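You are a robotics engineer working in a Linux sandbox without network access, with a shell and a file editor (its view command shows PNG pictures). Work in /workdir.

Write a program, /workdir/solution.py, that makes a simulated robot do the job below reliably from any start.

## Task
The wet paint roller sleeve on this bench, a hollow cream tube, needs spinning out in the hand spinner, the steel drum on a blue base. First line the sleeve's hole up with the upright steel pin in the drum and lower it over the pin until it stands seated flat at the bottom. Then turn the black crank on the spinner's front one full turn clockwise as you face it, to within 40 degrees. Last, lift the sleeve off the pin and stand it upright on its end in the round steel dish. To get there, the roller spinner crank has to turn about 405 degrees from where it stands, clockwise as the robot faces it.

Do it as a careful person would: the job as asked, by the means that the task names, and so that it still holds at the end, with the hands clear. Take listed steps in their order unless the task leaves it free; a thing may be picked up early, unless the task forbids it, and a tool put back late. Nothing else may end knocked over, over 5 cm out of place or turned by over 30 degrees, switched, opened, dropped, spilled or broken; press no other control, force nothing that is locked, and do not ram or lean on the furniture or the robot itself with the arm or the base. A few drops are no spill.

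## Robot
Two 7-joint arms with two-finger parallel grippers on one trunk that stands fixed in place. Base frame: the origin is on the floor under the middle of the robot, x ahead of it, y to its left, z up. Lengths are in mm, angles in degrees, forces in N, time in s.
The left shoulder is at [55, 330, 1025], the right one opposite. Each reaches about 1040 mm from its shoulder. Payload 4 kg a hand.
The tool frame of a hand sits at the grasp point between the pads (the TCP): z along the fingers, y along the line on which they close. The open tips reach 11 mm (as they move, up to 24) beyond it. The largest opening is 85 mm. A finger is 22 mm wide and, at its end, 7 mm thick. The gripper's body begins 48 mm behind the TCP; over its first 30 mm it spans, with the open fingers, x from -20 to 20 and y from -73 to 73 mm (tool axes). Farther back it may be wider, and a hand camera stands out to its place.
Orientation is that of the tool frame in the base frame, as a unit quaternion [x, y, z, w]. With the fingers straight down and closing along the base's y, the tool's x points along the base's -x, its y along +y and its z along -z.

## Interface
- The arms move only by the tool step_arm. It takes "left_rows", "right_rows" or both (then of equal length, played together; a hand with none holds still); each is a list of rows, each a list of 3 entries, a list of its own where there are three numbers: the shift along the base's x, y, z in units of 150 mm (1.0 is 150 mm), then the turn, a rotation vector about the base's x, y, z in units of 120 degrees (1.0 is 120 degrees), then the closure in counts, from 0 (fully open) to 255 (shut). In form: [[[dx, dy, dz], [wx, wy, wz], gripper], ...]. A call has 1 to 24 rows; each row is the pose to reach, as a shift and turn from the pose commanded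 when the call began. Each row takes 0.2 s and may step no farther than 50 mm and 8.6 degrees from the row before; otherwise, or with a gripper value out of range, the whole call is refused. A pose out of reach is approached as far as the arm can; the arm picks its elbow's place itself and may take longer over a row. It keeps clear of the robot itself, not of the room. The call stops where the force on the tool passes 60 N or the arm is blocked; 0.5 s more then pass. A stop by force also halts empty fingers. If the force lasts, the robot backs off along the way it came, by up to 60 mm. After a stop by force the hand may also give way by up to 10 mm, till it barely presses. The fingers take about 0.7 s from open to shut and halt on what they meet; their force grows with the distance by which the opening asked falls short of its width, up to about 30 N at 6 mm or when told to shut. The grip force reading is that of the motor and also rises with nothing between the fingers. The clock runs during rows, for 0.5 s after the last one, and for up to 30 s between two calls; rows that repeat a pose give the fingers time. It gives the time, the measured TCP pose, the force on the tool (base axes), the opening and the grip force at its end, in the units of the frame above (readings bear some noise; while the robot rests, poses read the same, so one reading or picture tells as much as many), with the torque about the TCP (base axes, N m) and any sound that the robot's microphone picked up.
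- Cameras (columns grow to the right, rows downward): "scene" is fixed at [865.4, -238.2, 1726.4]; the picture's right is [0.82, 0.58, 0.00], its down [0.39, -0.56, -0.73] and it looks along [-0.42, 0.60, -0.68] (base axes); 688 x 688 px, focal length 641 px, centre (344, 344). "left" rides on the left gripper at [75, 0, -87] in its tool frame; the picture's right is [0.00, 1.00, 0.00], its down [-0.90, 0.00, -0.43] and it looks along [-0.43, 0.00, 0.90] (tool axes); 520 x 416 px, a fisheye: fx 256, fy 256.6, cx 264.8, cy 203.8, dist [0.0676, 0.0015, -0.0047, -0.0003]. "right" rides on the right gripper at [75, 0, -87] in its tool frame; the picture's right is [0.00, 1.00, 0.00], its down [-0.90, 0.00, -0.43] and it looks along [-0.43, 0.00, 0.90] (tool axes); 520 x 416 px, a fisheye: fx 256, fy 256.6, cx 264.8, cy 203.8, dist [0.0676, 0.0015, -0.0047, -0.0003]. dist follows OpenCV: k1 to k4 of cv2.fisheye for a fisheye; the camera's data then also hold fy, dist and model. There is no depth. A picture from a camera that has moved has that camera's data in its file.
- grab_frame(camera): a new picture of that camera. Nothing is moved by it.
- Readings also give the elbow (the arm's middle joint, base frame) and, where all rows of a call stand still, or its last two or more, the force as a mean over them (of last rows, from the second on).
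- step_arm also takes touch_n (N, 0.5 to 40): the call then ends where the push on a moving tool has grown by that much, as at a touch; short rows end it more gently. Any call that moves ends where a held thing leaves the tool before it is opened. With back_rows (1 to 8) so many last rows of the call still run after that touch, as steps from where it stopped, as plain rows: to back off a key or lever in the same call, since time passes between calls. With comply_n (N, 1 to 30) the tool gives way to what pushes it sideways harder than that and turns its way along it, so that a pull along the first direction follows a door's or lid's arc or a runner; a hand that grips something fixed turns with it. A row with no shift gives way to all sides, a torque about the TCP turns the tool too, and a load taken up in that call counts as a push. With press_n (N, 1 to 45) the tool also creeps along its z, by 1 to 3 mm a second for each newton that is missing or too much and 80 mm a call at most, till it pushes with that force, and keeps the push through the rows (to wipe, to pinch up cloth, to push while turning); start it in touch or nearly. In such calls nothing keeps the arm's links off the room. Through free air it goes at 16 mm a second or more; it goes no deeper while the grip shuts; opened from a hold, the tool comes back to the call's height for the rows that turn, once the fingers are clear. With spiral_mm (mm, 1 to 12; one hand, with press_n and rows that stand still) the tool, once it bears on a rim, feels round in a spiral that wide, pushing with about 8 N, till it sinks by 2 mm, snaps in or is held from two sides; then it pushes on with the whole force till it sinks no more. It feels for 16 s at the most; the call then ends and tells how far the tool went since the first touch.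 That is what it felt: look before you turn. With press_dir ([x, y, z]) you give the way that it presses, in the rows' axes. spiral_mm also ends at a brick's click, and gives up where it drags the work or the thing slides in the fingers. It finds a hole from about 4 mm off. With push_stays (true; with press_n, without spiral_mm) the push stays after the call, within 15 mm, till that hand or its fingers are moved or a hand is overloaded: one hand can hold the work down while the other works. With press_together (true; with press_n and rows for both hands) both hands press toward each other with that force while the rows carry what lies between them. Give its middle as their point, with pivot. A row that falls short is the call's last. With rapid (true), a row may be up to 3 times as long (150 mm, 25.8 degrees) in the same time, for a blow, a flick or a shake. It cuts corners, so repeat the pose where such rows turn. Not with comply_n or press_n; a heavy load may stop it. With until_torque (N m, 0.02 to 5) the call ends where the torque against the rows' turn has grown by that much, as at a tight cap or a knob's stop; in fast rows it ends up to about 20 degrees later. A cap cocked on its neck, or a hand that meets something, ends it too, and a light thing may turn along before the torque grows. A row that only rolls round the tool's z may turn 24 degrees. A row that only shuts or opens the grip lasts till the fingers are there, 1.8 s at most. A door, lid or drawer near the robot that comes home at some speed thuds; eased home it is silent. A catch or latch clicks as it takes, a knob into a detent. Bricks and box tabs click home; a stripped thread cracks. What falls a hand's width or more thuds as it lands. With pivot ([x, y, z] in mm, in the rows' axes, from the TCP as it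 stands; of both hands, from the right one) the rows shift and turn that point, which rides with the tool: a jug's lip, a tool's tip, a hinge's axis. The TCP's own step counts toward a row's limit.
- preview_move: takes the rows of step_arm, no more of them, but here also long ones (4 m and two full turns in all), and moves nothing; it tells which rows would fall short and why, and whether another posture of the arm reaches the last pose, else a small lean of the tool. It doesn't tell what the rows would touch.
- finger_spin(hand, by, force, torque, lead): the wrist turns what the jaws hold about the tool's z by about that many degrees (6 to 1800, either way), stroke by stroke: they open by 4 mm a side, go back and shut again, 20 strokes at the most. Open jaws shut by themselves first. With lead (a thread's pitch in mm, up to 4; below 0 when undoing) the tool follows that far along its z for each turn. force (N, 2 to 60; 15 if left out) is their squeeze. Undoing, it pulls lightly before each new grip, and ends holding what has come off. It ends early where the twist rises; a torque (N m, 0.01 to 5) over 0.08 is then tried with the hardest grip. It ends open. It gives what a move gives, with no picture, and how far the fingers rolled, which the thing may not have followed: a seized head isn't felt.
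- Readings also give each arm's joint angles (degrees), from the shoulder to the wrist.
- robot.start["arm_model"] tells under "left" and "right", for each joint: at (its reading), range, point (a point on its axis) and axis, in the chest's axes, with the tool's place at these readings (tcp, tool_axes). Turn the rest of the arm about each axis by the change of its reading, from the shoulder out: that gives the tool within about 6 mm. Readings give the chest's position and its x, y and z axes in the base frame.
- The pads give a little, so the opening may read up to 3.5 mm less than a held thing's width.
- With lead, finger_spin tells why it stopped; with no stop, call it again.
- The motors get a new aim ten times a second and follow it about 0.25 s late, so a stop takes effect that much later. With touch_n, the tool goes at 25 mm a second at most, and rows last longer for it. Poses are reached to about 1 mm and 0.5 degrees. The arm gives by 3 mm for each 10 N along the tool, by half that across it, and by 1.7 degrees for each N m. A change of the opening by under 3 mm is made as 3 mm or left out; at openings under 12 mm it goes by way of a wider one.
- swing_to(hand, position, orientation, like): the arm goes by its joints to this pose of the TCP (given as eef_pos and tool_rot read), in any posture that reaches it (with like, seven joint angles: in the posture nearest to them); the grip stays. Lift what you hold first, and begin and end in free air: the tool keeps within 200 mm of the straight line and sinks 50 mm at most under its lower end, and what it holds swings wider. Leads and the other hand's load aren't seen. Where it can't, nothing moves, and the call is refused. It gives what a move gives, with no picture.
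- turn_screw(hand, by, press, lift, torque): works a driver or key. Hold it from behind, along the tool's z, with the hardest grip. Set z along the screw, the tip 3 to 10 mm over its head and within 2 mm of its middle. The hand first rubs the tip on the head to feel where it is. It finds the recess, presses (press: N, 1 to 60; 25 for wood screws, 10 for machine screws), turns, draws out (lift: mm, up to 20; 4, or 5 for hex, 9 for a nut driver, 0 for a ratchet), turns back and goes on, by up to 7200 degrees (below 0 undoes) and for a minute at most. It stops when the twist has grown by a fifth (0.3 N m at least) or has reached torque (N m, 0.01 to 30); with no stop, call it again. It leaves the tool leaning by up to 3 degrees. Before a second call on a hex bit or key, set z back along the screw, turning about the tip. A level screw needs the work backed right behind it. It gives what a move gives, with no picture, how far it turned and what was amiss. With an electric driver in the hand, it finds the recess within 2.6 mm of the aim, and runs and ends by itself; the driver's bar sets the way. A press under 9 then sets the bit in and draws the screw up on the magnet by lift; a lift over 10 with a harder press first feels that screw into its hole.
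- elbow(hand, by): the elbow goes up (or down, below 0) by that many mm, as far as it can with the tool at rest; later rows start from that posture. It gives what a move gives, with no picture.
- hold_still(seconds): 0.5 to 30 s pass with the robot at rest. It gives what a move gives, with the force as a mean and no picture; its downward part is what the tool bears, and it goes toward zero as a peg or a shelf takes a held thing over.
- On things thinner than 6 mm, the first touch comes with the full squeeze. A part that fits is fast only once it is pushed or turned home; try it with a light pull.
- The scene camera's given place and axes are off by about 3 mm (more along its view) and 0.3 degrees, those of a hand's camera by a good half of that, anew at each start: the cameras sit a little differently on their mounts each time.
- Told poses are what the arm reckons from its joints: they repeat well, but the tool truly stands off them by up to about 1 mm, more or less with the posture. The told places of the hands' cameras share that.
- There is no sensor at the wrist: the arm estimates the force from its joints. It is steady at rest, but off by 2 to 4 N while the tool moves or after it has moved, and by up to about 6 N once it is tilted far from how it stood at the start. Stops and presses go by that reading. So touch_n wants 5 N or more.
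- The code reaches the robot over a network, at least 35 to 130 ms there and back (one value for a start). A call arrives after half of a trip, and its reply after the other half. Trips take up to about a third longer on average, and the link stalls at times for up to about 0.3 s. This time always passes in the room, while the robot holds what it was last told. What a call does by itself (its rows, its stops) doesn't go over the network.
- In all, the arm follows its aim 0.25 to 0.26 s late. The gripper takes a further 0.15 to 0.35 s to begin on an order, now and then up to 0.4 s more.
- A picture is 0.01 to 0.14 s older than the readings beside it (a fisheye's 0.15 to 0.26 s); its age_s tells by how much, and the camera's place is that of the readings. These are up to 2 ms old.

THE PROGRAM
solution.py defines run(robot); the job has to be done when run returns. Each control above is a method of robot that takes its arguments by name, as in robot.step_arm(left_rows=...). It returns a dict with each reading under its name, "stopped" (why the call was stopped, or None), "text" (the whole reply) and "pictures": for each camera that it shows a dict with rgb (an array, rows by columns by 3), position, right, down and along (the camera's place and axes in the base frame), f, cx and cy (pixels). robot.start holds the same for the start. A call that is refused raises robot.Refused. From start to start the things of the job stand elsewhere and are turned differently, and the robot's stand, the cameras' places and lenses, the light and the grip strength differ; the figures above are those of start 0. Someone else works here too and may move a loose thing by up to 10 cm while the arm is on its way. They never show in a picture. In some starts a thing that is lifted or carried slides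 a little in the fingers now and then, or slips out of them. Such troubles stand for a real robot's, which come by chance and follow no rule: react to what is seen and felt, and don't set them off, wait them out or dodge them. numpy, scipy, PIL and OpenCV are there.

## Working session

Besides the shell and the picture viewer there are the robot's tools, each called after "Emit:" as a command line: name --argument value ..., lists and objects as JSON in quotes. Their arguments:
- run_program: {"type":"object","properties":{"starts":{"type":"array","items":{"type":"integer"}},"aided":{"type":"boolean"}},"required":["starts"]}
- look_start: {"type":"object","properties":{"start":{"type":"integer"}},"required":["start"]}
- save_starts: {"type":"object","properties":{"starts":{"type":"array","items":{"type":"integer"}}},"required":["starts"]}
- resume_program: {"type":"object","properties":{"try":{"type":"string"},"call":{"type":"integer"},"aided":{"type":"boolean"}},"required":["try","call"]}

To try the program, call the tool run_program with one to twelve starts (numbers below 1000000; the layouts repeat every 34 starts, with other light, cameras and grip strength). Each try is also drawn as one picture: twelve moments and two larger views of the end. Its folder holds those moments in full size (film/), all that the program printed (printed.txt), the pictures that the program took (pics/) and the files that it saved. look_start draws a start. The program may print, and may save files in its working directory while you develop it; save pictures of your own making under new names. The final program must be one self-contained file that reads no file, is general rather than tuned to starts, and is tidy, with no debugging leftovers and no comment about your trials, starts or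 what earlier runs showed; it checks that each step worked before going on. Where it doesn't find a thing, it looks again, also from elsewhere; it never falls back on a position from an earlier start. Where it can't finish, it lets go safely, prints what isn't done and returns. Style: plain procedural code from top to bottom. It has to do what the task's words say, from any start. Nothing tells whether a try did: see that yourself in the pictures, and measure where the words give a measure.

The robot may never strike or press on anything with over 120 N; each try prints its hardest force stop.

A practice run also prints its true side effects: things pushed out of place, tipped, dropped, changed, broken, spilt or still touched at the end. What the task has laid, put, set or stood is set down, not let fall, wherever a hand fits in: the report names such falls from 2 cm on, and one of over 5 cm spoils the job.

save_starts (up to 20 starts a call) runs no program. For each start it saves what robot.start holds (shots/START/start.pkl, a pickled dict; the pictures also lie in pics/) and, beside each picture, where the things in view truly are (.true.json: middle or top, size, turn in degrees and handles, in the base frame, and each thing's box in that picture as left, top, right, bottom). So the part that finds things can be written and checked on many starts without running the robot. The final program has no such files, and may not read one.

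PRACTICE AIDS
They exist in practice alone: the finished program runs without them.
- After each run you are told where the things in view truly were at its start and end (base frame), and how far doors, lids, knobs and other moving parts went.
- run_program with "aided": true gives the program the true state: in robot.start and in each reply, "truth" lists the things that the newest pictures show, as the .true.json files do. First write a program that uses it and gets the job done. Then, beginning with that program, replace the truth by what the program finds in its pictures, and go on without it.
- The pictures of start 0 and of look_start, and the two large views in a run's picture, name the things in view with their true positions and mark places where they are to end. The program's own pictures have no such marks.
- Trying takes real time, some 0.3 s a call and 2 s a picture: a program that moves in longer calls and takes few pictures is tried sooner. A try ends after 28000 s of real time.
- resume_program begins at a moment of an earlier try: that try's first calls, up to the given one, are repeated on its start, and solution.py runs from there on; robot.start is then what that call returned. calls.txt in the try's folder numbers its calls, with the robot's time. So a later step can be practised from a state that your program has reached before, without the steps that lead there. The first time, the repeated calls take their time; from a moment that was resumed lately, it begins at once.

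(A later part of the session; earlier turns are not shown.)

Emit:
run_program --starts '[3,5,6,7,9,10,11,12,13,15,16,17]' --aided true

```text
start 3: the program ran to its end; ended at 136 s after 84 calls; force stops 0; side effects: none; picture: runs/011_start3/film.png
truly, at the start (base frame, mm): wet roller sleeve middle [676.0, -404.0, 970.0], turned -154.0 degrees; roller spinner spindle floor top [437.0, -522.0, 1002.0], turned -135.0 degrees; roller spinner crank middle [313.0, -431.0, 999.0], turned to -45.0 degrees (shut 0.0, open 360.0); steel parts dish middle [474.0, -217.0, 901.0], turned 129.0 degrees; roller spinner spindle middle [437.0, -522.0, 1039.0], turned to -180.0 degrees (shut 0.0, open 360.0); paint shaker timer dial middle [621.0, -161.0, 1160.0], turned to 0.0 degrees (shut 0.0, open 240.0); paint shaker stop button middle [610.0, -186.0, 1070.0], slid to -0.0 (shut 0.0, open 4.0); paint shaker start button middle [646.0, -151.0, 1070.0], slid to -0.0 (shut 0.0, open 4.0); barn red paint can middle [628.0, -34.0, 941.0], turned -135.0 degrees; paint shaker door middle [773.0, -21.0, 1131.0], turned to 0.0 degrees (shut 0.0, open 110.0)
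truly, at the end (base frame, mm): wet roller sleeve middle [475.0, -219.0, 984.0], turned 46.0 degrees; roller spinner spindle floor top [437.0, -522.0, 1002.0], turned -135.0 degrees; roller spinner crank middle [306.0, -438.0, 980.0], turned to 350.8 degrees (shut 0.0, open 360.0); steel parts dish middle [474.0, -217.0, 901.0], turned 129.0 degrees; paint shaker timer dial middle [621.0, -161.0, 1160.0], turned to 0.0 degrees (shut 0.0, open 240.0); paint shaker stop button middle [610.0, -186.0, 1070.0], slid to -0.0 (shut 0.0, open 4.0); paint shaker start button middle [646.0, -151.0, 1070.0], slid to -0.0 (shut 0.0, open 4.0); roller spinner spindle middle [437.0, -522.0, 1039.0], turned to 1403.1 degrees (shut 0.0, open 360.0); paint shaker door middle [773.0, -21.0, 1131.0], turned to 0.0 degrees (shut 0.0, open 110.0); barn red paint can middle [628.0, -34.0, 941.0], turned -135.0 degrees
truly, parts that move: roller spinner crank turns from 0 (shut) to 360 (open) degrees: -45 at the start, -45 to 350.8 on the way, 350.8 at the end; roller spinner spindle turns from 0 (shut) to 360 (open) degrees: -180 at the start, -180 to 1403.1 on the way, 1403.1 at the end; paint shaker timer dial turns from 0 (shut) to 240 (open) degrees: 0 at the start, 0 to 0 on the way, 0 at the end; paint shaker stop button slides from 0 (shut) to 4 (open) mm: -0 at the start, -0 to -0 on the way, -0 at the end; paint shaker start button slides from 0 (shut) to 4 (open) mm: -0 at the start, -0 to -0 on the way, -0 at the end; paint shaker door turns from 0 (shut) to 110 (open) degrees: 0 at the start, 0 to 0 on the way, 0 at the end; paint shaker cradle slides from -12 (shut) to 12 (open) mm: -0 at the start, -0 to -0 on the way, -0 at the end
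Done. lost 0

start 5: the program ran to its end; ended at 131 s after 78 calls; force stops 0; side effects: none; picture: runs/011_start5/film.png
truly, at the start (base frame, mm): wet roller sleeve middle [456.0, -510.0, 970.0], turned 45.0 degrees; roller spinner spindle floor top [331.0, -698.0, 1002.0], turned -135.0 degrees; roller spinner crank middle [207.0, -608.0, 999.0], turned to -45.0 degrees (shut 0.0, open 360.0); steel parts dish middle [311.0, -418.0, 901.0], turned 127.0 degrees; paint shaker timer dial middle [515.0, -338.0, 1160.0], turned to 0.0 degrees (shut 0.0, open 240.0); paint shaker stop button middle [504.0, -363.0, 1070.0], slid to -0.0 (shut 0.0, open 4.0); roller spinner spindle middle [331.0, -698.0, 1039.0], turned to -180.0 degrees (shut 0.0, open 360.0); paint shaker start button middle [540.0, -327.0, 1070.0], slid to -0.0 (shut 0.0, open 4.0); paint shaker door middle [667.0, -197.0, 1131.0], turned to 0.0 degrees (shut 0.0, open 110.0); barn red paint can middle [522.0, -211.0, 941.0], turned -135.0 degrees; sky blue paint can middle [614.0, -119.0, 941.0], turned -135.0 degrees
truly, at the end (base frame, mm): wet roller sleeve middle [310.0, -422.0, 984.0], turned -107.0 degrees; roller spinner spindle floor top [331.0, -698.0, 1002.0], turned -135.0 degrees; roller spinner crank middle [200.0, -614.0, 978.0], turned to 354.1 degrees (shut 0.0, open 360.0); steel parts dish middle [311.0, -418.0, 901.0], turned 127.0 degrees; paint shaker timer dial middle [515.0, -338.0, 1160.0], turned to 0.0 degrees (shut 0.0, open 240.0); paint shaker stop button middle [504.0, -363.0, 1070.0], slid to -0.0 (shut 0.0, open 4.0); paint shaker start button middle [540.0, -327.0, 1070.0], slid to -0.0 (shut 0.0, open 4.0); roller spinner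 spindle middle [331.0, -698.0, 1039.0], turned to 1416.5 degrees (shut 0.0, open 360.0); barn red paint can middle [522.0, -211.0, 941.0], turned -135.0 degrees; paint shaker door middle [667.0, -197.0, 1131.0], turned to 0.0 degrees (shut 0.0, open 110.0)
truly, parts that move: roller spinner crank turns from 0 (shut) to 360 (open) degrees: -45 at the start, -45 to 354.1 on the way, 354.1 at the end; paint shaker timer dial turns from 0 (shut) to 240 (open) degrees: 0 at the start, 0 to 0 on the way, 0 at the end; paint shaker stop button slides from 0 (shut) to 4 (open) mm: -0 at the start, -0 to -0 on the way, -0 at the end; roller spinner spindle turns from 0 (shut) to 360 (open) degrees: -180 at the start, -180 to 1416.5 on the way, 1416.5 at the end; paint shaker start button slides from 0 (shut) to 4 (open) mm: -0 at the start, -0 to -0 on the way, -0 at the end; paint shaker door turns from 0 (shut) to 110 (open) degrees: 0 at the start, 0 to 0 on the way, 0 at the end; paint shaker cradle slides from -12 (shut) to 12 (open) mm: -0 at the start, -0 to -0 on the way, -0 at the end; paint shaker clamp plate slides from 0 (shut) to 50 (open) mm: 0 at the start, 0 to 0 on the way, 0 at the end
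Done. lost 0

start 6: the program ran to its end; ended at 129 s after 77 calls; force stops 0; side effects: none; picture: runs/011_start6/film.png
truly, at the start (base frame, mm): wet roller sleeve middle [557.0, -739.0, 970.0], turned -78.0 degrees; roller spinner spindle floor top [331.0, -698.0, 1002.0], turned -135.0 degrees; roller spinner crank middle [207.0, -608.0, 999.0], turned to -45.0 degrees (shut 0.0, open 360.0); steel parts dish middle [374.0, -388.0, 901.0], turned -2.0 degrees; roller spinner spindle middle [331.0, -698.0, 1039.0], turned to -180.0 degrees (shut 0.0, open 360.0); paint shaker timer dial middle [515.0, -338.0, 1160.0], turned to 0.0 degrees (shut 0.0, open 240.0); paint shaker door middle [667.0, -197.0, 1131.0], turned to 0.0 degrees (shut 0.0, open 110.0); barn red paint can middle [522.0, -211.0, 941.0], turned -135.0 degrees; paint shaker start button middle [540.0, -327.0, 1070.0], slid to -0.0 (shut 0.0, open 4.0); paint shaker stop button middle [504.0, -363.0, 1070.0], slid to -0.0 (shut 0.0, open 4.0); sky blue paint can middle [614.0, -119.0, 941.0], turned -135.0 degrees
truly, at the end (base frame, mm): wet roller sleeve middle [374.0, -390.0, 984.0], turned 95.0 degrees; roller spinner spindle floor top [331.0, -698.0, 1002.0], turned -135.0 degrees; roller spinner crank middle [200.0, -614.0, 980.0], turned to 352.1 degrees (shut 0.0, open 360.0); steel parts dish middle [374.0, -388.0, 901.0], turned -2.0 degrees; paint shaker timer dial middle [515.0, -338.0, 1160.0], turned to 0.0 degrees (shut 0.0, open 240.0); paint shaker stop button middle [504.0, -363.0, 1070.0], slid to -0.0 (shut 0.0, open 4.0); paint shaker start button middle [540.0, -327.0, 1070.0], slid to -0.0 (shut 0.0, open 4.0); roller spinner spindle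 middle [331.0, -698.0, 1039.0], turned to 1408.4 degrees (shut 0.0, open 360.0); paint shaker door middle [667.0, -197.0, 1131.0], turned to 0.0 degrees (shut 0.0, open 110.0); barn red paint can middle [522.0, -211.0, 941.0], turned -135.0 degrees; paint shaker handle middle [767.0, -347.0, 1341.0], turned to 0.0 degrees (shut 0.0, open 1440.0); paint shaker clamp plate middle [794.0, -320.0, 1177.0], slid to 0.0 (shut 0.0, open 50.0); paint shaker cradle middle [794.0, -320.0, 1084.0], slid to -0.0 (shut -12.0, open 12.0)
truly, parts that move: roller spinner crank turns from 0 (shut) to 360 (open) degrees: -45 at the start, -45 to 352.1 on the way, 352.1 at the end; roller spinner spindle turns from 0 (shut) to 360 (open) degrees: -180 at the start, -180 to 1408.4 on the way, 1408.4 at the end; paint shaker timer dial turns from 0 (shut) to 240 (open) degrees: 0 at the start, 0 to 0 on the way, 0 at the end; paint shaker door turns from 0 (shut) to 110 (open) degrees: 0 at the start, 0 to 0 on the way, 0 at the end; paint shaker start button slides from 0 (shut) to 4 (open) mm: -0 at the start, -0 to -0 on the way, -0 at the end; paint shaker stop button slides from 0 (shut) to 4 (open) mm: -0 at the start, -0 to -0 on the way, -0 at the end; paint shaker handle turns from 0 (shut) to 1440 (open) degrees: 0 at the start, 0 to 0 on the way, 0 at the end; paint shaker cradle slides from -12 (shut) to 12 (open) mm: -0 at the start, -0 to -0 on the way, -0 at the end
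Done. lost 0

start 7: the program ran to its end; ended at 70 s after 47 calls; force stops 0; side effects: none; picture: runs/011_start7/film.png
truly, at the start (base frame, mm): wet roller sleeve middle [552.0, -790.0, 970.0], turned -111.0 degrees; roller spinner spindle floor top [296.0, -663.0, 1002.0], turned -135.0 degrees; roller spinner crank middle [171.0, -572.0, 999.0], turned to -45.0 degrees (shut 0.0, open 360.0); steel parts dish middle [365.0, -344.0, 901.0], turned -45.0 degrees; roller spinner spindle middle [296.0, -663.0, 1039.0], turned to -180.0 degrees (shut 0.0, open 360.0); paint shaker timer dial middle [479.0, -303.0, 1160.0], turned to 0.0 degrees (shut 0.0, open 240.0); paint shaker door middle [631.0, -162.0, 1131.0], turned to 0.0 degrees (shut 0.0, open 110.0); paint shaker start button middle [504.0, -292.0, 1070.0], slid to -0.0 (shut 0.0, open 4.0); barn red paint can middle [486.0, -175.0, 941.0], turned -135.0 degrees; paint shaker stop button middle [469.0, -328.0, 1070.0], slid to -0.0 (shut 0.0, open 4.0); sky blue paint can middle [578.0, -83.0, 941.0], turned -135.0 degrees
truly, at the end (base frame, mm): wet roller sleeve middle [535.0, -835.0, 907.0], turned 21.0 degrees; roller spinner spindle floor top [296.0, -663.0, 1002.0], turned -135.0 degrees; roller spinner crank middle [171.0, -572.0, 999.0], turned to -45.0 degrees (shut 0.0, open 360.0); steel parts dish middle [365.0, -344.0, 901.0], turned -45.0 degrees; roller spinner spindle middle [296.0, -663.0, 1039.0], turned to -180.0 degrees (shut 0.0, open 360.0)
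truly, parts that move: roller spinner crank turns from 0 (shut) to 360 (open) degrees: -45 at the start, -45 to -45 on the way, -45 at the end; roller spinner spindle turns from 0 (shut) to 360 (open) degrees: -180 at the start, -180 to -180 on the way, -180 at the end; paint shaker timer dial turns from 0 (shut) to 240 (open) degrees: 0 at the start, 0 to 0 on the way, 0 at the end; paint shaker door turns from 0 (shut) to 110 (open) degrees: 0 at the start, 0 to 0 on the way, 0 at the end; paint shaker start button slides from 0 (shut) to 4 (open) mm: -0 at the start, -0 to -0 on the way, -0 at the end; paint shaker stop button slides from 0 (shut) to 4 (open) mm: -0 at the start, -0 to -0 on the way, -0 at the end; paint shaker clamp plate slides from 0 (shut) to 50 (open) mm: 0 at the start, 0 to 0 on the way, 0 at the end; paint shaker cradle slides from -12 (shut) to 12 (open) mm: -0 at the start, -0 to -0 on the way, -0 at the end
Not done: seating the sleeve on the pin, turning the crank, standing the sleeve in the dish. lost 1

start 9: the program ran to its end; ended at 127 s after 75 calls; force stops 0; side effects: none; picture: runs/011_start9/film.png
truly, at the start (base frame, mm): wet roller sleeve middle [586.0, -2.0, 970.0], turned 65.0 degrees; roller spinner spindle floor top [678.0, -260.0, 1002.0], turned -90.0 degrees; roller spinner crank middle [526.0, -284.0, 999.0], turned to -45.0 degrees (shut 0.0, open 360.0); steel parts dish middle [459.0, -76.0, 901.0], turned 91.0 degrees; paint shaker timer dial middle [553.0, 125.0, 1160.0], turned to 0.0 degrees (shut 0.0, open 240.0); paint shaker stop button middle [563.0, 100.0, 1070.0], slid to -0.0 (shut 0.0, open 4.0); paint shaker start button middle [563.0, 150.0, 1070.0], slid to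 -0.0 (shut 0.0, open 4.0); barn red paint can middle [468.0, 220.0, 941.0], turned -90.0 degrees; roller spinner spindle middle [678.0, -260.0, 1039.0], turned to -180.0 degrees (shut 0.0, open 360.0); paint shaker door middle [561.0, 332.0, 1131.0], turned to 0.0 degrees (shut 0.0, open 110.0)
truly, at the end (base frame, mm): wet roller sleeve middle [457.0, -74.0, 984.0], turned -179.0 degrees; roller spinner spindle floor top [678.0, -260.0, 1002.0], turned -90.0 degrees; roller spinner crank middle [526.0, -293.0, 980.0], turned to 351.2 degrees (shut 0.0, open 360.0); steel parts dish middle [459.0, -76.0, 901.0], turned 91.0 degrees; paint shaker timer dial middle [553.0, 125.0, 1160.0], turned to 0.0 degrees (shut 0.0, open 240.0); paint shaker stop button middle [563.0, 100.0, 1070.0], slid to -0.0 (shut 0.0, open 4.0); paint shaker start button middle [563.0, 150.0, 1070.0], slid to -0.0 (shut 0.0, open 4.0); paint shaker door middle [561.0, 332.0, 1131.0], turned to 0.0 degrees (shut 0.0, open 110.0); barn red paint can middle [468.0, 220.0, 941.0], turned -90.0 degrees; roller spinner spindle middle [678.0, -260.0, 1039.0], turned to 1404.8 degrees (shut 0.0, open 360.0); sky blue paint can middle [468.0, 350.0, 941.0], turned -90.0 degrees
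truly, parts that move: roller spinner crank turns from 0 (shut) to 360 (open) degrees: -45 at the start, -45 to 351.2 on the way, 351.2 at the end; paint shaker timer dial turns from 0 (shut) to 240 (open) degrees: 0 at the start, 0 to 0 on the way, 0 at the end; paint shaker stop button slides from 0 (shut) to 4 (open) mm: -0 at the start, -0 to -0 on the way, -0 at the end; paint shaker start button slides from 0 (shut) to 4 (open) mm: -0 at the start, -0 to -0 on the way, -0 at the end; roller spinner spindle turns from 0 (shut) to 360 (open) degrees: -180 at the start, -180 to 1404.8 on the way, 1404.8 at the end; paint shaker door turns from 0 (shut) to 110 (open) degrees: 0 at the start, 0 to 0 on the way, 0 at the end; paint shaker cradle slides from -12 (shut) to 12 (open) mm: -0 at the start, -0 to -0 on the way, -0 at the end
Done. lost 0

start 10: the program ran to its end; ended at 151 s after 92 calls; force stops 0; side effects: none; picture: runs/011_start10/film.png
truly, at the start (base frame, mm): wet roller sleeve middle [552.0, -604.0, 970.0], turned -119.0 degrees; roller spinner spindle floor top [296.0, -663.0, 1002.0], turned -135.0 degrees; roller spinner crank middle [171.0, -572.0, 999.0], turned to -45.0 degrees (shut 0.0, open 360.0); steel parts dish middle [347.0, -403.0, 901.0], turned 109.0 degrees; roller spinner spindle middle [296.0, -663.0, 1039.0], turned to -180.0 degrees (shut 0.0, open 360.0); paint shaker door middle [631.0, -162.0, 1131.0], turned to 0.0 degrees (shut 0.0, open 110.0); paint shaker timer dial middle [480.0, -302.0, 1160.0], turned to 0.0 degrees (shut 0.0, open 240.0); barn red paint can middle [487.0, -175.0, 941.0], turned -135.0 degrees; paint shaker start button middle [504.0, -292.0, 1070.0], slid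 to -0.0 (shut 0.0, open 4.0); sky blue paint can middle [578.0, -83.0, 941.0], turned -135.0 degrees; paint shaker stop button middle [469.0, -327.0, 1070.0], slid to -0.0 (shut 0.0, open 4.0)
truly, at the end (base frame, mm): wet roller sleeve middle [349.0, -405.0, 984.0], turned -70.0 degrees; roller spinner spindle floor top [296.0, -663.0, 1002.0], turned -135.0 degrees; roller spinner crank middle [165.0, -579.0, 980.0], turned to 351.6 degrees (shut 0.0, open 360.0); steel parts dish middle [347.0, -403.0, 901.0], turned 109.0 degrees; paint shaker timer dial middle [480.0, -302.0, 1160.0], turned to 0.0 degrees (shut 0.0, open 240.0); paint shaker stop button middle [469.0, -327.0, 1070.0], slid to -0.0 (shut 0.0, open 4.0); paint shaker start button middle [504.0, -292.0, 1070.0], slid to -0.0 (shut 0.0, open 4.0); roller spinner spindle middle [296.0, -663.0, 1039.0], turned to 1406.2 degrees (shut 0.0, open 360.0); paint shaker door middle [631.0, -162.0, 1131.0], turned to 0.0 degrees (shut 0.0, open 110.0); barn red paint can middle [487.0, -175.0, 941.0], turned -135.0 degrees; paint shaker handle middle [732.0, -312.0, 1341.0], turned to 0.0 degrees (shut 0.0, open 1440.0); paint shaker clamp plate middle [759.0, -285.0, 1177.0], slid to 0.0 (shut 0.0, open 50.0); paint shaker cradle middle [759.0, -285.0, 1084.0], slid to -0.0 (shut -12.0, open 12.0)
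truly, parts that move: roller spinner crank turns from 0 (shut) to 360 (open) degrees: -45 at the start, -45 to 351.6 on the way, 351.6 at the end; roller spinner spindle turns from 0 (shut) to 360 (open) degrees: -180 at the start, -180 to 1406.3 on the way, 1406.2 at the end; paint shaker door turns from 0 (shut) to 110 (open) degrees: 0 at the start, 0 to 0 on the way, 0 at the end; paint shaker timer dial turns from 0 (shut) to 240 (open) degrees: 0 at the start, 0 to 0 on the way, 0 at the end; paint shaker start button slides from 0 (shut) to 4 (open) mm: -0 at the start, -0 to -0 on the way, -0 at the end; paint shaker stop button slides from 0 (shut) to 4 (open) mm: -0 at the start, -0 to -0 on the way, -0 at the end; paint shaker cradle slides from -12 (shut) to 12 (open) mm: -0 at the start, -0 to -0 on the way, -0 at the end; paint shaker clamp plate slides from 0 (shut) to 50 (open) mm: 0 at the start, 0 to 0 on the way, 0 at the end
Done. lost 0

start 11: the program ran to its end; ended at 155 s after 106 calls; force stops 0; side effects: none; picture: runs/011_start11/film.png
truly, at the start (base frame, mm): wet roller sleeve middle [795.0, 1.0, 970.0], turned 14.0 degrees; roller spinner spindle floor top [678.0, -260.0, 1002.0], turned -90.0 degrees; roller spinner crank middle [526.0, -284.0, 999.0], turned to -45.0 degrees (shut 0.0, open 360.0); steel parts dish middle [487.0, -21.0, 901.0], turned -69.0 degrees; paint shaker door middle [561.0, 332.0, 1131.0], turned to 0.0 degrees (shut 0.0, open 110.0); sky blue paint can middle [468.0, 350.0, 941.0], turned -90.0 degrees; white base cup middle [498.0, 620.0, 925.0], turned 0.0 degrees; roller spinner spindle middle [678.0, -260.0, 1039.0], turned to -180.0 degrees (shut 0.0, open 360.0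); barn red paint can middle [468.0, 220.0, 941.0], turned -90.0 degrees; paint shaker timer dial middle [553.0, 125.0, 1160.0], turned to 0.0 degrees (shut 0.0, open 240.0); paint shaker start button middle [563.0, 150.0, 1070.0], slid to -0.0 (shut 0.0, open 4.0); paint shaker cradle middle [738.0, 335.0, 1084.0], slid to -0.0 (shut -12.0, open 12.0); measuring cup middle [478.0, 740.0, 920.0], turned 0.0 degrees; paint shaker stop button middle [563.0, 100.0, 1070.0], slid to -0.0 (shut 0.0, open 4.0)
truly, at the end (base frame, mm): wet roller sleeve middle [485.0, -22.0, 984.0], turned 150.0 degrees; roller spinner spindle floor top [678.0, -260.0, 1002.0], turned -90.0 degrees; roller spinner crank middle [526.0, -293.0, 980.0], turned to 351.1 degrees (shut 0.0, open 360.0); steel parts dish middle [487.0, -21.0, 901.0], turned -69.0 degrees; paint shaker timer dial middle [553.0, 125.0, 1160.0], turned to 0.0 degrees (shut 0.0, open 240.0); paint shaker stop button middle [563.0, 100.0, 1070.0], slid to -0.0 (shut 0.0, open 4.0); paint shaker start button middle [563.0, 150.0, 1070.0], slid to -0.0 (shut 0.0, open 4.0); paint shaker door middle [561.0, 332.0, 1131.0], turned to 0.0 degrees (shut 0.0, open 110.0); sky blue paint can middle [468.0, 350.0, 941.0], turned -90.0 degrees; white base cup middle [498.0, 620.0, 925.0], turned 0.0 degrees; roller spinner spindle middle [678.0, -260.0, 1039.0], turned to 1404.5 degrees (shut 0.0, open 360.0); barn red paint can middle [468.0, 220.0, 941.0], turned -90.0 degrees; paint shaker cradle middle [738.0, 335.0, 1084.0], slid to -0.0 (shut -12.0, open 12.0); measuring cup middle [478.0, 740.0, 920.0], turned 0.0 degrees
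truly, parts that move: roller spinner crank turns from 0 (shut) to 360 (open) degrees: -45 at the start, -45 to 351.1 on the way, 351.1 at the end; paint shaker door turns from 0 (shut) to 110 (open) degrees: 0 at the start, 0 to 0 on the way, 0 at the end; roller spinner spindle turns from 0 (shut) to 360 (open) degrees: -180 at the start, -180 to 1404.5 on the way, 1404.5 at the end; paint shaker timer dial turns from 0 (shut) to 240 (open) degrees: 0 at the start, 0 to 0 on the way, 0 at the end; paint shaker start button slides from 0 (shut) to 4 (open) mm: -0 at the start, -0 to -0 on the way, -0 at the end; paint shaker cradle slides from -12 (shut) to 12 (open) mm: -0 at the start, -0 to -0 on the way, -0 at the end; paint shaker stop button slides from 0 (shut) to 4 (open) mm: -0 at the start, -0 to -0 on the way, -0 at the end
Done. lost 2

start 12: the program ran to its end; ended at 127 s after 80 calls; force stops 0; side effects: none; picture: runs/011_start12/film.png
truly, at the start (base frame, mm): wet roller sleeve middle [632.0, 489.0, 970.0], turned 136.0 degrees; roller spinner spindle floor top [663.0, 295.0, 1002.0], turned -45.0 degrees; roller spinner crank middle [572.0, 171.0, 999.0], turned to -45.0 degrees (shut 0.0, open 360.0); steel parts dish middle [383.0, 339.0, 901.0], turned 117.0 degrees; paint shaker timer dial middle [303.0, 479.0, 1160.0], turned to 0.0 degrees (shut 0.0, open 240.0); paint shaker stop button middle [328.0, 469.0, 1070.0], slid to -0.0 (shut 0.0, open 4.0); paint shaker start button middle [292.0, 504.0, 1070.0], slid to -0.0 (shut 0.0, open 4.0); paint shaker door middle [162.0, 631.0, 1131.0], turned to 0.0 degrees (shut 0.0, open 110.0); barn red paint can middle [175.0, 486.0, 941.0], turned -45.0 degrees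; roller spinner spindle middle [663.0, 295.0, 1039.0], turned to -180.0 degrees (shut 0.0, open 360.0); paint shaker clamp plate middle [285.0, 759.0, 1177.0], slid to 0.0 (shut 0.0, open 50.0)
truly, at the end (base frame, mm): wet roller sleeve middle [384.0, 341.0, 984.0], turned -113.0 degrees; roller spinner spindle floor top [663.0, 295.0, 1002.0], turned -45.0 degrees; roller spinner crank middle [579.0, 164.0, 980.0], turned to 351.5 degrees (shut 0.0, open 360.0); steel parts dish middle [383.0, 339.0, 901.0], turned 117.0 degrees; paint shaker timer dial middle [303.0, 479.0, 1160.0], turned to 0.0 degrees (shut 0.0, open 240.0); paint shaker stop button middle [328.0, 469.0, 1070.0], slid to -0.0 (shut 0.0, open 4.0); paint shaker start button middle [292.0, 504.0, 1070.0], slid to -0.0 (shut 0.0, open 4.0); roller spinner spindle middle [663.0, 295.0, 1039.0], turned to 1405.8 degrees (shut 0.0, open 360.0); paint shaker door middle [162.0, 631.0, 1131.0], turned to 0.0 degrees (shut 0.0, open 110.0); barn red paint can middle [175.0, 486.0, 941.0], turned -45.0 degrees
truly, parts that move: roller spinner crank turns from 0 (shut) to 360 (open) degrees: -45 at the start, -45 to 351.5 on the way, 351.5 at the end; paint shaker timer dial turns from 0 (shut) to 240 (open) degrees: 0 at the start, 0 to 0 on the way, 0 at the end; paint shaker stop button slides from 0 (shut) to 4 (open) mm: -0 at the start, -0 to -0 on the way, -0 at the end; paint shaker start button slides from 0 (shut) to 4 (open) mm: -0 at the start, -0 to -0 on the way, -0 at the end; paint shaker door turns from 0 (shut) to 110 (open) degrees: 0 at the start, 0 to 0 on the way, 0 at the end; roller spinner spindle turns from 0 (shut) to 360 (open) degrees: -180 at the start, -180 to 1405.8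 on the way, 1405.8 at the end; paint shaker clamp plate slides from 0 (shut) to 50 (open) mm: 0 at the start, 0 to 0 on the way, 0 at the end
Done. lost 0

start 13: the program ran to its end; ended at 125 s after 76 calls; force stops 0; side effects: none; picture: runs/011_start13/film.png
truly, at the start (base frame, mm): wet roller sleeve middle [745.0, -421.0, 970.0], turned -9.0 degrees; roller spinner spindle floor top [508.0, -593.0, 1002.0], turned -135.0 degrees; roller spinner crank middle [383.0, -502.0, 999.0], turned to -45.0 degrees (shut 0.0, open 360.0); steel parts dish middle [566.0, -278.0, 901.0], turned -174.0 degrees; roller spinner spindle middle [508.0, -593.0, 1039.0], turned to -180.0 degrees (shut 0.0, open 360.0); paint shaker timer dial middle [692.0, -232.0, 1160.0], turned to 0.0 degrees (shut 0.0, open 240.0); barn red paint can middle [699.0, -105.0, 941.0], turned -135.0 degrees
truly, at the end (base frame, mm): wet roller sleeve middle [569.0, -280.0, 984.0], turned 124.0 degrees; roller spinner spindle floor top [508.0, -593.0, 1002.0], turned -135.0 degrees; roller spinner crank middle [377.0, -508.0, 981.0], turned to 349.7 degrees (shut 0.0, open 360.0); steel parts dish middle [566.0, -278.0, 901.0], turned -174.0 degrees; paint shaker timer dial middle [692.0, -232.0, 1160.0], turned to 0.0 degrees (shut 0.0, open 240.0); paint shaker stop button middle [681.0, -257.0, 1070.0], slid to -0.0 (shut 0.0, open 4.0); paint shaker start button middle [716.0, -222.0, 1070.0], slid to -0.0 (shut 0.0, open 4.0); paint shaker door middle [843.0, -91.0, 1131.0], turned to 0.0 degrees (shut 0.0, open 110.0); barn red paint can middle [699.0, -105.0, 941.0], turned -135.0 degrees; roller spinner spindle middle [508.0, -593.0, 1039.0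], turned to 1398.7 degrees (shut 0.0, open 360.0); paint shaker cradle middle [971.0, -214.0, 1084.0], slid to -0.0 (shut -12.0, open 12.0); sky blue paint can middle [791.0, -13.0, 941.0], turned -135.0 degrees
truly, parts that move: roller spinner crank turns from 0 (shut) to 360 (open) degrees: -45 at the start, -45 to 349.7 on the way, 349.7 at the end; roller spinner spindle turns from 0 (shut) to 360 (open) degrees: -180 at the start, -180 to 1398.7 on the way, 1398.7 at the end; paint shaker timer dial turns from 0 (shut) to 240 (open) degrees: 0 at the start, 0 to 0 on the way, 0 at the end; paint shaker cradle slides from -12 (shut) to 12 (open) mm: -0 at the start, -0 to -0 on the way, -0 at the end; paint shaker door turns from 0 (shut) to 110 (open) degrees: 0 at the start, 0 to 0 on the way, 0 at the end; paint shaker stop button slides from 0 (shut) to 4 (open) mm: -0 at the start, -0 to -0 on the way, -0 at the end; paint shaker start button slides from 0 (shut) to 4 (open) mm: -0 at the start, -0 to -0 on the way, -0 at the end
Done. lost 0

start 15: the program ran to its end; ended at 131 s after 80 calls; force stops 0; side effects: none; picture: runs/011_start15/film.png
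truly, at the start (base frame, mm): wet roller sleeve middle [50.0, 822.0, 970.0], turned -3.0 degrees; roller spinner spindle floor top [210.0, 728.0, 1002.0], turned 0.0 degrees; roller spinner crank middle [234.0, 576.0, 999.0], turned to -45.0 degrees (shut 0.0, open 360.0); steel parts dish middle [7.0, 588.0, 901.0], turned 0.0 degrees; roller spinner spindle middle [210.0, 728.0, 1039.0], turned to -180.0 degrees (shut 0.0, open 360.0); paint shaker timer dial middle [-175.0, 603.0, 1160.0], turned to 0.0 degrees (shut 0.0, open 240.0); paint shaker start button middle [-200.0, 613.0, 1070.0], slid to -0.0 (shut 0.0, open 4.0)
truly, at the end (base frame, mm): wet roller sleeve middle [3.0, 590.0, 984.0], turned 123.0 degrees; roller spinner spindle floor top [210.0, 728.0, 1002.0], turned 0.0 degrees; roller spinner crank middle [243.0, 576.0, 979.0], turned to 352.7 degrees (shut 0.0, open 360.0); steel parts dish middle [7.0, 588.0, 901.0], turned 0.0 degrees; paint shaker timer dial middle [-175.0, 603.0, 1160.0], turned to 0.0 degrees (shut 0.0, open 240.0); paint shaker stop button middle [-150.0, 613.0, 1070.0], slid to -0.0 (shut 0.0, open 4.0); roller spinner spindle middle [210.0, 728.0, 1039.0], turned to 1410.9 degrees (shut 0.0, open 360.0); paint shaker door middle [-382.0, 611.0, 1131.0], turned to 0.0 degrees (shut 0.0, open 110.0); barn red paint can middle [-270.0, 518.0, 941.0], turned 0.0 degrees
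truly, parts that move: roller spinner crank turns from 0 (shut) to 360 (open) degrees: -45 at the start, -45 to 352.7 on the way, 352.7 at the end; roller spinner spindle turns from 0 (shut) to 360 (open) degrees: -180 at the start, -180 to 1410.9 on the way, 1410.9 at the end; paint shaker timer dial turns from 0 (shut) to 240 (open) degrees: 0 at the start, 0 to 0 on the way, 0 at the end; paint shaker start button slides from 0 (shut) to 4 (open) mm: -0 at the start, -0 to -0 on the way, -0 at the end; paint shaker stop button slides from 0 (shut) to 4 (open) mm: -0 at the start, -0 to -0 on the way, -0 at the end; paint shaker cradle slides from -12 (shut) to 12 (open) mm: -0 at the start, -0 to -0 on the way, -0 at the end; paint shaker door turns from 0 (shut) to 110 (open) degrees: 0 at the start, 0 to 0 on the way, 0 at the end
Done. lost 0

start 16: the program ran to its end; ended at 132 s after 84 calls; force stops 0; side effects: none; picture: runs/011_start16/film.png
truly, at the start (base frame, mm): wet roller sleeve middle [123.0, 873.0, 970.0], turned -180.0 degrees; roller spinner spindle floor top [410.0, 728.0, 1002.0], turned 0.0 degrees; roller spinner crank middle [434.0, 576.0, 999.0], turned to -45.0 degrees (shut 0.0, open 360.0); steel parts dish middle [196.0, 552.0, 901.0], turned 140.0 degrees; paint shaker timer dial middle [25.0, 603.0, 1160.0], turned to 0.0 degrees (shut 0.0, open 240.0); paint shaker stop button middle [50.0, 613.0, 1070.0], slid to -0.0 (shut 0.0, open 4.0); roller spinner spindle middle [410.0, 728.0, 1039.0], turned to -180.0 degrees (shut 0.0, open 360.0)
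truly, at the end (base frame, mm): wet roller sleeve middle [195.0, 552.0, 984.0], turned -7.0 degrees; roller spinner spindle floor top [410.0, 728.0, 1002.0], turned 0.0 degrees; roller spinner crank middle [443.0, 576.0, 979.0], turned to 352.5 degrees (shut 0.0, open 360.0); steel parts dish middle [196.0, 552.0, 901.0], turned 140.0 degrees; paint shaker timer dial middle [25.0, 603.0, 1160.0], turned to 0.0 degrees (shut 0.0, open 240.0); paint shaker stop button middle [50.0, 613.0, 1070.0], slid to -0.0 (shut 0.0, open 4.0); paint shaker start button middle [0.0, 613.0, 1070.0], slid to -0.0 (shut 0.0, open 4.0); roller spinner spindle middle [410.0, 728.0, 1039.0], turned to 1410.1 degrees (shut 0.0, open 360.0); barn red paint can middle [-70.0, 518.0, 941.0], turned 0.0 degrees; paint shaker door middle [-182.0, 611.0, 1131.0], turned to 0.0 degrees (shut 0.0, open 110.0); paint shaker handle middle [-147.0, 788.0, 1341.0], turned to 0.0 degrees (shut 0.0, open 1440.0)
truly, parts that move: roller spinner crank turns from 0 (shut) to 360 (open) degrees: -45 at the start, -45 to 352.5 on the way, 352.5 at the end; paint shaker timer dial turns from 0 (shut) to 240 (open) degrees: 0 at the start, 0 to 0 on the way, 0 at the end; paint shaker stop button slides from 0 (shut) to 4 (open) mm: -0 at the start, -0 to -0 on the way, -0 at the end; roller spinner spindle turns from 0 (shut) to 360 (open) degrees: -180 at the start, -180 to 1410.1 on the way, 1410.1 at the end; paint shaker handle turns from 0 (shut) to 1440 (open) degrees: 0 at the start, 0 to 0 on the way, 0 at the end; paint shaker door turns from 0 (shut) to 110 (open) degrees: 0 at the start, 0 to 0 on the way, 0 at the end; paint shaker start button slides from 0 (shut) to 4 (open) mm: -0 at the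 start, -0 to -0 on the way, -0 at the end
Done. lost 0

start 17: the program ran to its end; ended at 159 s after 100 calls; force stops 0; side effects: none; picture: runs/011_start17/film.png
truly, at the start (base frame, mm): wet roller sleeve middle [583.0, 597.0, 970.0], turned -65.0 degrees; roller spinner crank middle [572.0, 171.0, 999.0], turned to -45.0 degrees (shut 0.0, open 360.0); steel parts dish middle [389.0, 361.0, 901.0], turned -22.0 degrees; paint shaker timer dial middle [303.0, 479.0, 1160.0], turned to 0.0 degrees (shut 0.0, open 240.0); paint shaker stop button middle [328.0, 469.0, 1070.0], slid to -0.0 (shut 0.0, open 4.0); paint shaker start button middle [292.0, 504.0, 1070.0], slid to -0.0 (shut 0.0, open 4.0); paint shaker door middle [162.0, 631.0, 1131.0], turned to 0.0 degrees (shut 0.0, open 110.0); barn red paint can middle [175.0, 486.0, 941.0], turned -45.0 degrees; roller spinner spindle middle [663.0, 296.0, 1039.0], turned to -180.0 degrees (shut 0.0, open 360.0); sky blue paint can middle [83.0, 578.0, 941.0], turned -45.0 degrees; paint shaker cradle middle [285.0, 759.0, 1084.0], slid to -0.0 (shut -12.0, open 12.0)
truly, at the end (base frame, mm): wet roller sleeve middle [392.0, 360.0, 984.0], turned -58.0 degrees; roller spinner crank middle [579.0, 164.0, 979.0], turned to 354.0 degrees (shut 0.0, open 360.0); steel parts dish middle [389.0, 361.0, 901.0], turned -22.0 degrees; paint shaker timer dial middle [303.0, 479.0, 1160.0], turned to 0.0 degrees (shut 0.0, open 240.0); paint shaker stop button middle [328.0, 469.0, 1070.0], slid to -0.0 (shut 0.0, open 4.0); paint shaker start button middle [292.0, 504.0, 1070.0], slid to -0.0 (shut 0.0, open 4.0); roller spinner spindle middle [663.0, 296.0, 1039.0], turned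 to 1415.9 degrees (shut 0.0, open 360.0); paint shaker door middle [162.0, 631.0, 1131.0], turned to 0.0 degrees (shut 0.0, open 110.0); barn red paint can middle [175.0, 486.0, 941.0], turned -45.0 degrees
truly, parts that move: roller spinner crank turns from 0 (shut) to 360 (open) degrees: -45 at the start, -45 to 354 on the way, 354 at the end; paint shaker timer dial turns from 0 (shut) to 240 (open) degrees: 0 at the start, 0 to 0 on the way, 0 at the end; paint shaker stop button slides from 0 (shut) to 4 (open) mm: -0 at the start, -0 to -0 on the way, -0 at the end; paint shaker start button slides from 0 (shut) to 4 (open) mm: -0 at the start, -0 to -0 on the way, -0 at the end; paint shaker door turns from 0 (shut) to 110 (open) degrees: 0 at the start, 0 to 0 on the way, 0 at the end; roller spinner spindle turns from 0 (shut) to 360 (open) degrees: -180 at the start, -180 to 1415.9 on the way, 1415.9 at the end; paint shaker cradle slides from -12 (shut) to 12 (open) mm: -0 at the start, -0 to -0 on the way, -0 at the end
Done. lost 1
```

```bash
cd /workdir/dev; cat > stat.py <<'EOF'
import sys,glob,re,numpy as np
num=lambda l:[float(x) for x in re.findall(r'-?\d+\.?\d*',l)]
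S={}
def add(k,v,n): S.setdefault(k,[]).append((v,n))
for d in sorted(glob.glob(f'/workdir/runs/{sys.argv[1]}/out.txt')):
    s=d.split('start')[1].split('/')[0]
    for l in open(d):
        w=l.split();n=s+'@'+w[0] if w else ''
        if len(w)<2: continue
        a,_,b=l.partition('|');a=num(a)[1:];b=num(b);t=w[1]
        if t=='spinner': add('drum',a[0],n);add('base',a[1],n)
        if t=='pin': add('pin',a[0],n)
        if t=='survey': add('scenedrum',a[6],n);b and add('-origin err',-np.hypot(*b[:2]),n);b and add('-yaw err',-abs(b[2]),n)
        if t=='dish': add('dish',a[2],n);b and a[2]>0.39 and add('-dish err',-np.hypot(*b),n)
        if t=='top': add('top',a[3],n);b and add('-top err',-np.linalg.norm(b),n)
        if t=='held': add('held',a[3],n);add('squeeze',a[-1],n)
        if t=='lineup': add('lineup pin',a[0],n)
        if t=='crank': add('crank',a[1],n);b and add('-crank err',-abs(a[0]-b[0]),n)
        if t=='cranking': add('-crank F',-np.linalg.norm(a[-3:]),n)
        if t=='swing' and a: add('gap',min(a[1:3]),n)
        if t=='carry' and a: add('carry gap',a[1],n)
        if t in('REFUSED','STOPPED') or 'CRASH' in l or 'None' in l: print(n,l.strip()[:200])
for k,v in S.items():
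    v.sort();print(k,'med %.2f;'%v[len(v)//2][0],' '.join('%.2f(%s)'%x for x in v[:6]))
EOF
mv stat.py stats.py; python3 stats.py '011*'; cd ../runs; for s in 7 11 17; do echo == $s; grep -B4 -A3 LOST 011_start$s/out.txt; done; echo == 10;  sed -n 7,30p 011_start10/out.txt
```

```text
drum med 0.56; 0.44(3@0) 0.49(13@0) 0.49(6@0) 0.52(7@0) 0.53(5@0) 0.55(16@0)
base med 0.33; 0.24(9@0) 0.26(11@0) 0.26(6@0) 0.31(13@0) 0.31(7@0) 0.33(10@0)
gap med 32.00; 8.00(10@77) 10.00(10@55) 10.00(13@60) 10.00(15@55) 10.00(3@59) 10.00(5@53)
pin med 0.51; 0.43(13@16) 0.45(7@12) 0.45(9@18) 0.47(13@19) 0.47(5@13) 0.47(9@22)
scenedrum med 0.51; 0.25(5@18) 0.30(15@18) 0.46(16@24) 0.46(7@18) 0.49(17@25) 0.49(3@19)
-origin err med -0.67; -1.52(6@18) -1.12(7@18) -0.98(3@19) -0.95(13@20) -0.71(5@18) -0.71(9@23)
-yaw err med -0.28; -0.60(3@19) -0.57(9@23) -0.54(10@17) -0.52(13@20) -0.42(15@18) -0.38(16@24)
dish med 0.51; 0.26(12@20) 0.40(6@108) 0.41(16@110) 0.41(3@88) 0.41(6@116) 0.42(17@157)
-dish err med -2.10; -4.75(15@65) -4.46(15@112) -4.46(15@86) -4.26(5@62) -4.20(15@119) -3.76(5@83)
top med 0.62; 0.48(16@30) 0.52(13@96) 0.52(5@31) 0.52(9@96) 0.53(17@128) 0.54(11@125)
-top err med -0.92; -2.72(12@56) -2.62(12@93) -2.24(5@92) -2.23(11@87) -2.19(10@117) -2.15(10@55)
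held med 0.60; 0.14(17@46) 0.14(7@45) 0.18(11@54) 0.23(11@36) 0.43(16@47) 0.44(16@51)
squeeze med 6.70; 0.00(11@36) 0.00(17@46) 0.10(11@54) 0.10(7@45) 4.10(11@70) 4.10(11@76)
carry gap med 28.00; 20.00(9@40) 23.00(7@40) 24.00(13@105) 25.00(10@132) 25.00(11@135) 25.00(11@70)
lineup pin med 0.50; 0.39(11@76) 0.40(13@49) 0.40(5@42) 0.46(12@45) 0.48(10@42) 0.48(15@42)
crank med 0.55; 0.39(3@88) 0.41(15@86) 0.46(10@108) 0.46(15@65) 0.46(5@62) 0.47(13@85)
-crank err med -2.20; -9.30(17@115) -6.90(15@86) -5.90(5@83) -5.10(10@108) -4.70(16@90) -4.20(3@88)
-crank F med -4.71; -34.62(10@70) -8.68(3@79) -7.86(13@76) -6.40(17@102) -6.38(15@73) -6.16(11@102)
== 7
40 held [1.3 -0.9 -1.2] 0.65 [0.8 0.3 1.8 0.8] 0.78 w 45.5 6.9
40 carry ((2.2 23 6) -60.0)
44 stop row 14 (right hand): the held thing left the tool w 43.2 0.00
45 held [2.0 -5.9 -6.7] 0.14 [-40.3 2.4 -38.0 0.7] 0.32 w 43.2 0.10
45 LOST | true [290.0 49.8 907.0] 90
48 sleeve [-151.6 325.0 1072.8] (0.08 0.23) | true [290.0 49.8 907.0] 90
48 swing ((0.90 75 75 1) 15.0 41.0)
54 sleeve [288.9 388.0 1065.8] (0.03 0.40) | true [290.0 49.8 907.0] 90
== 11
26 top [117.3 261.1 1060.0] 0.60 | true [-0.1 0.8 0.0]
31 top [118.0 260.7 1060.6] 0.58 | true [0.6 0.4 0.6]
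35 stop row 4 (right hand): the held thing left the tool; w 43.2 0.20
36 held [-7.1 -0.8 -40.6] 0.23 [49.6 4.7 -44.2 0.8] 0.17 w 43.2 0.00
36 LOST | true [117.4 260.3 970.0] 0
39 sleeve [117.8 260.1 1060.0] (0.09 0.69) | true [117.4 260.3 970.0] 0
39 swing ((6.3 25 32 1) 60.0 48.0)
43 top [118.0 260.3 1060.3] 0.62 | true [0.6 -0.0 0.3]
48 top [117.9 260.1 1060.1] 0.56 | true [0.5 -0.2 0.1]
52 stop row 4 (right hand): the held thing left the tool; w 43.2 0.10
54 held [-5.3 -1.4 -40.5] 0.18 [-50.0 5.3 23.8 0.8] 0.22 w 43.2 0.10
54 LOST | true [119.4 258.3 970.0] 1
56 sleeve [120.4 259.8 1060.5] (0.10 0.67) | true [120.4 259.3 970.0] 0
56 swing ((6.1 26 32 1) 60.0 48.0)
60 top [120.5 259.8 1060.4] 0.62 | true [0.1 0.6 0.4]
== 17
42 held [0.1 0.0 -0.9] 0.62 [-0.5 0.9 -2.0 0.8] 0.74 w 45.6 7.7
42 carry ((1.2 28 66) -30.0)
45 stop row 7 (left hand): the held thing left the tool;  w 43.7 0.00
46 held [-2.4 0.4 -5.3] 0.14 [12.8 -13.2 -1.2 0.7] 0.19 w 43.7 0.00
46 LOST | true [157.4 259.5 970.0] 0
49 sleeve [157.1 259.9 1056.2] (0.05 0.65) | true [157.4 259.5 970.0] 0
49 swing ((3.6 32 32 1) 60.0 41.0)
54 top [157.2 259.1 1059.4] 0.62 | true [0.0 -0.4 -0.6]
== 10
17 sleeve [137.2 224.4 1058.5] (0.08 0.78) | true [137.0 224.7 970.0] 0
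17 swing ((2.1 41 35 1) 15.0 41.0)
25 top [137.0 223.4 1059.7] 0.63 | true [-1.0 -0.9 -0.3]
30 top [136.8 223.4 1060.1] 0.56 | true [-1.0 -0.8 0.1]
35 held [1.2 0.0 -1.1] 0.66 [0.7 -0.6 2.4 0.8] 0.76 w 46.0 6.2
35 carry ((1.1 28 10) -60.0)
42 held [-0.5 0.5 -2.4] 0.62 [0.8 2.9 0.6 0.8] 0.75 w 46.0 6.7
42 lineup 0.48 [-0.4 -0.5] [2.9 0.2] [-0.3 0.6]
44 held [0.0 0.0 0.0] 0.62 [0.1 -0.1 3.6 0.8] 0.74 w 46.0 6.5
44 lineup 0.50 [-0.3 -0.4] [0.2 -0.9] [-1.7 0.9]
51 stop row 16 (right hand): the force on the tool change w 46.3 7.6
51 lowered 1001.7 F [0.7 1.0 0.3] | true [-0.2 -0.8 1092.0] 0
55 top [-0.0 -0.3 1183.9] 0.67 | true [-0.6 -0.8 1.9]
55 swing ((21.1 10 37 2) -180.0 0.00)
62 crank [-41.7] 0.49 | true -44.3
62 dish [-148.2 218.3] 0.57 | true [1.9 -0.9]
70 cranking 93.3 w 21.6 11.3 F [-27.1 -21.5 -1.3] | true 80.1
71 stop row 4 (right hand): the held thing left the tool; w 21.3 8.7
77 crank [118.1] 0.55 | true 120.6
77 dish [-148.8 218.8] 0.60 | true [1.3 -0.3]
77 swing ((24.4 8 44 2) -180.0 0.00)
91 crank [118.2] 0.55 | true 120.6
91 dish [-147.7 218.4] 0.60 | true [2.4 -0.7]
99 cranking 253.2 w 21.6 10.1 F [2.2 1.7 -2.4] | true 250.8
```

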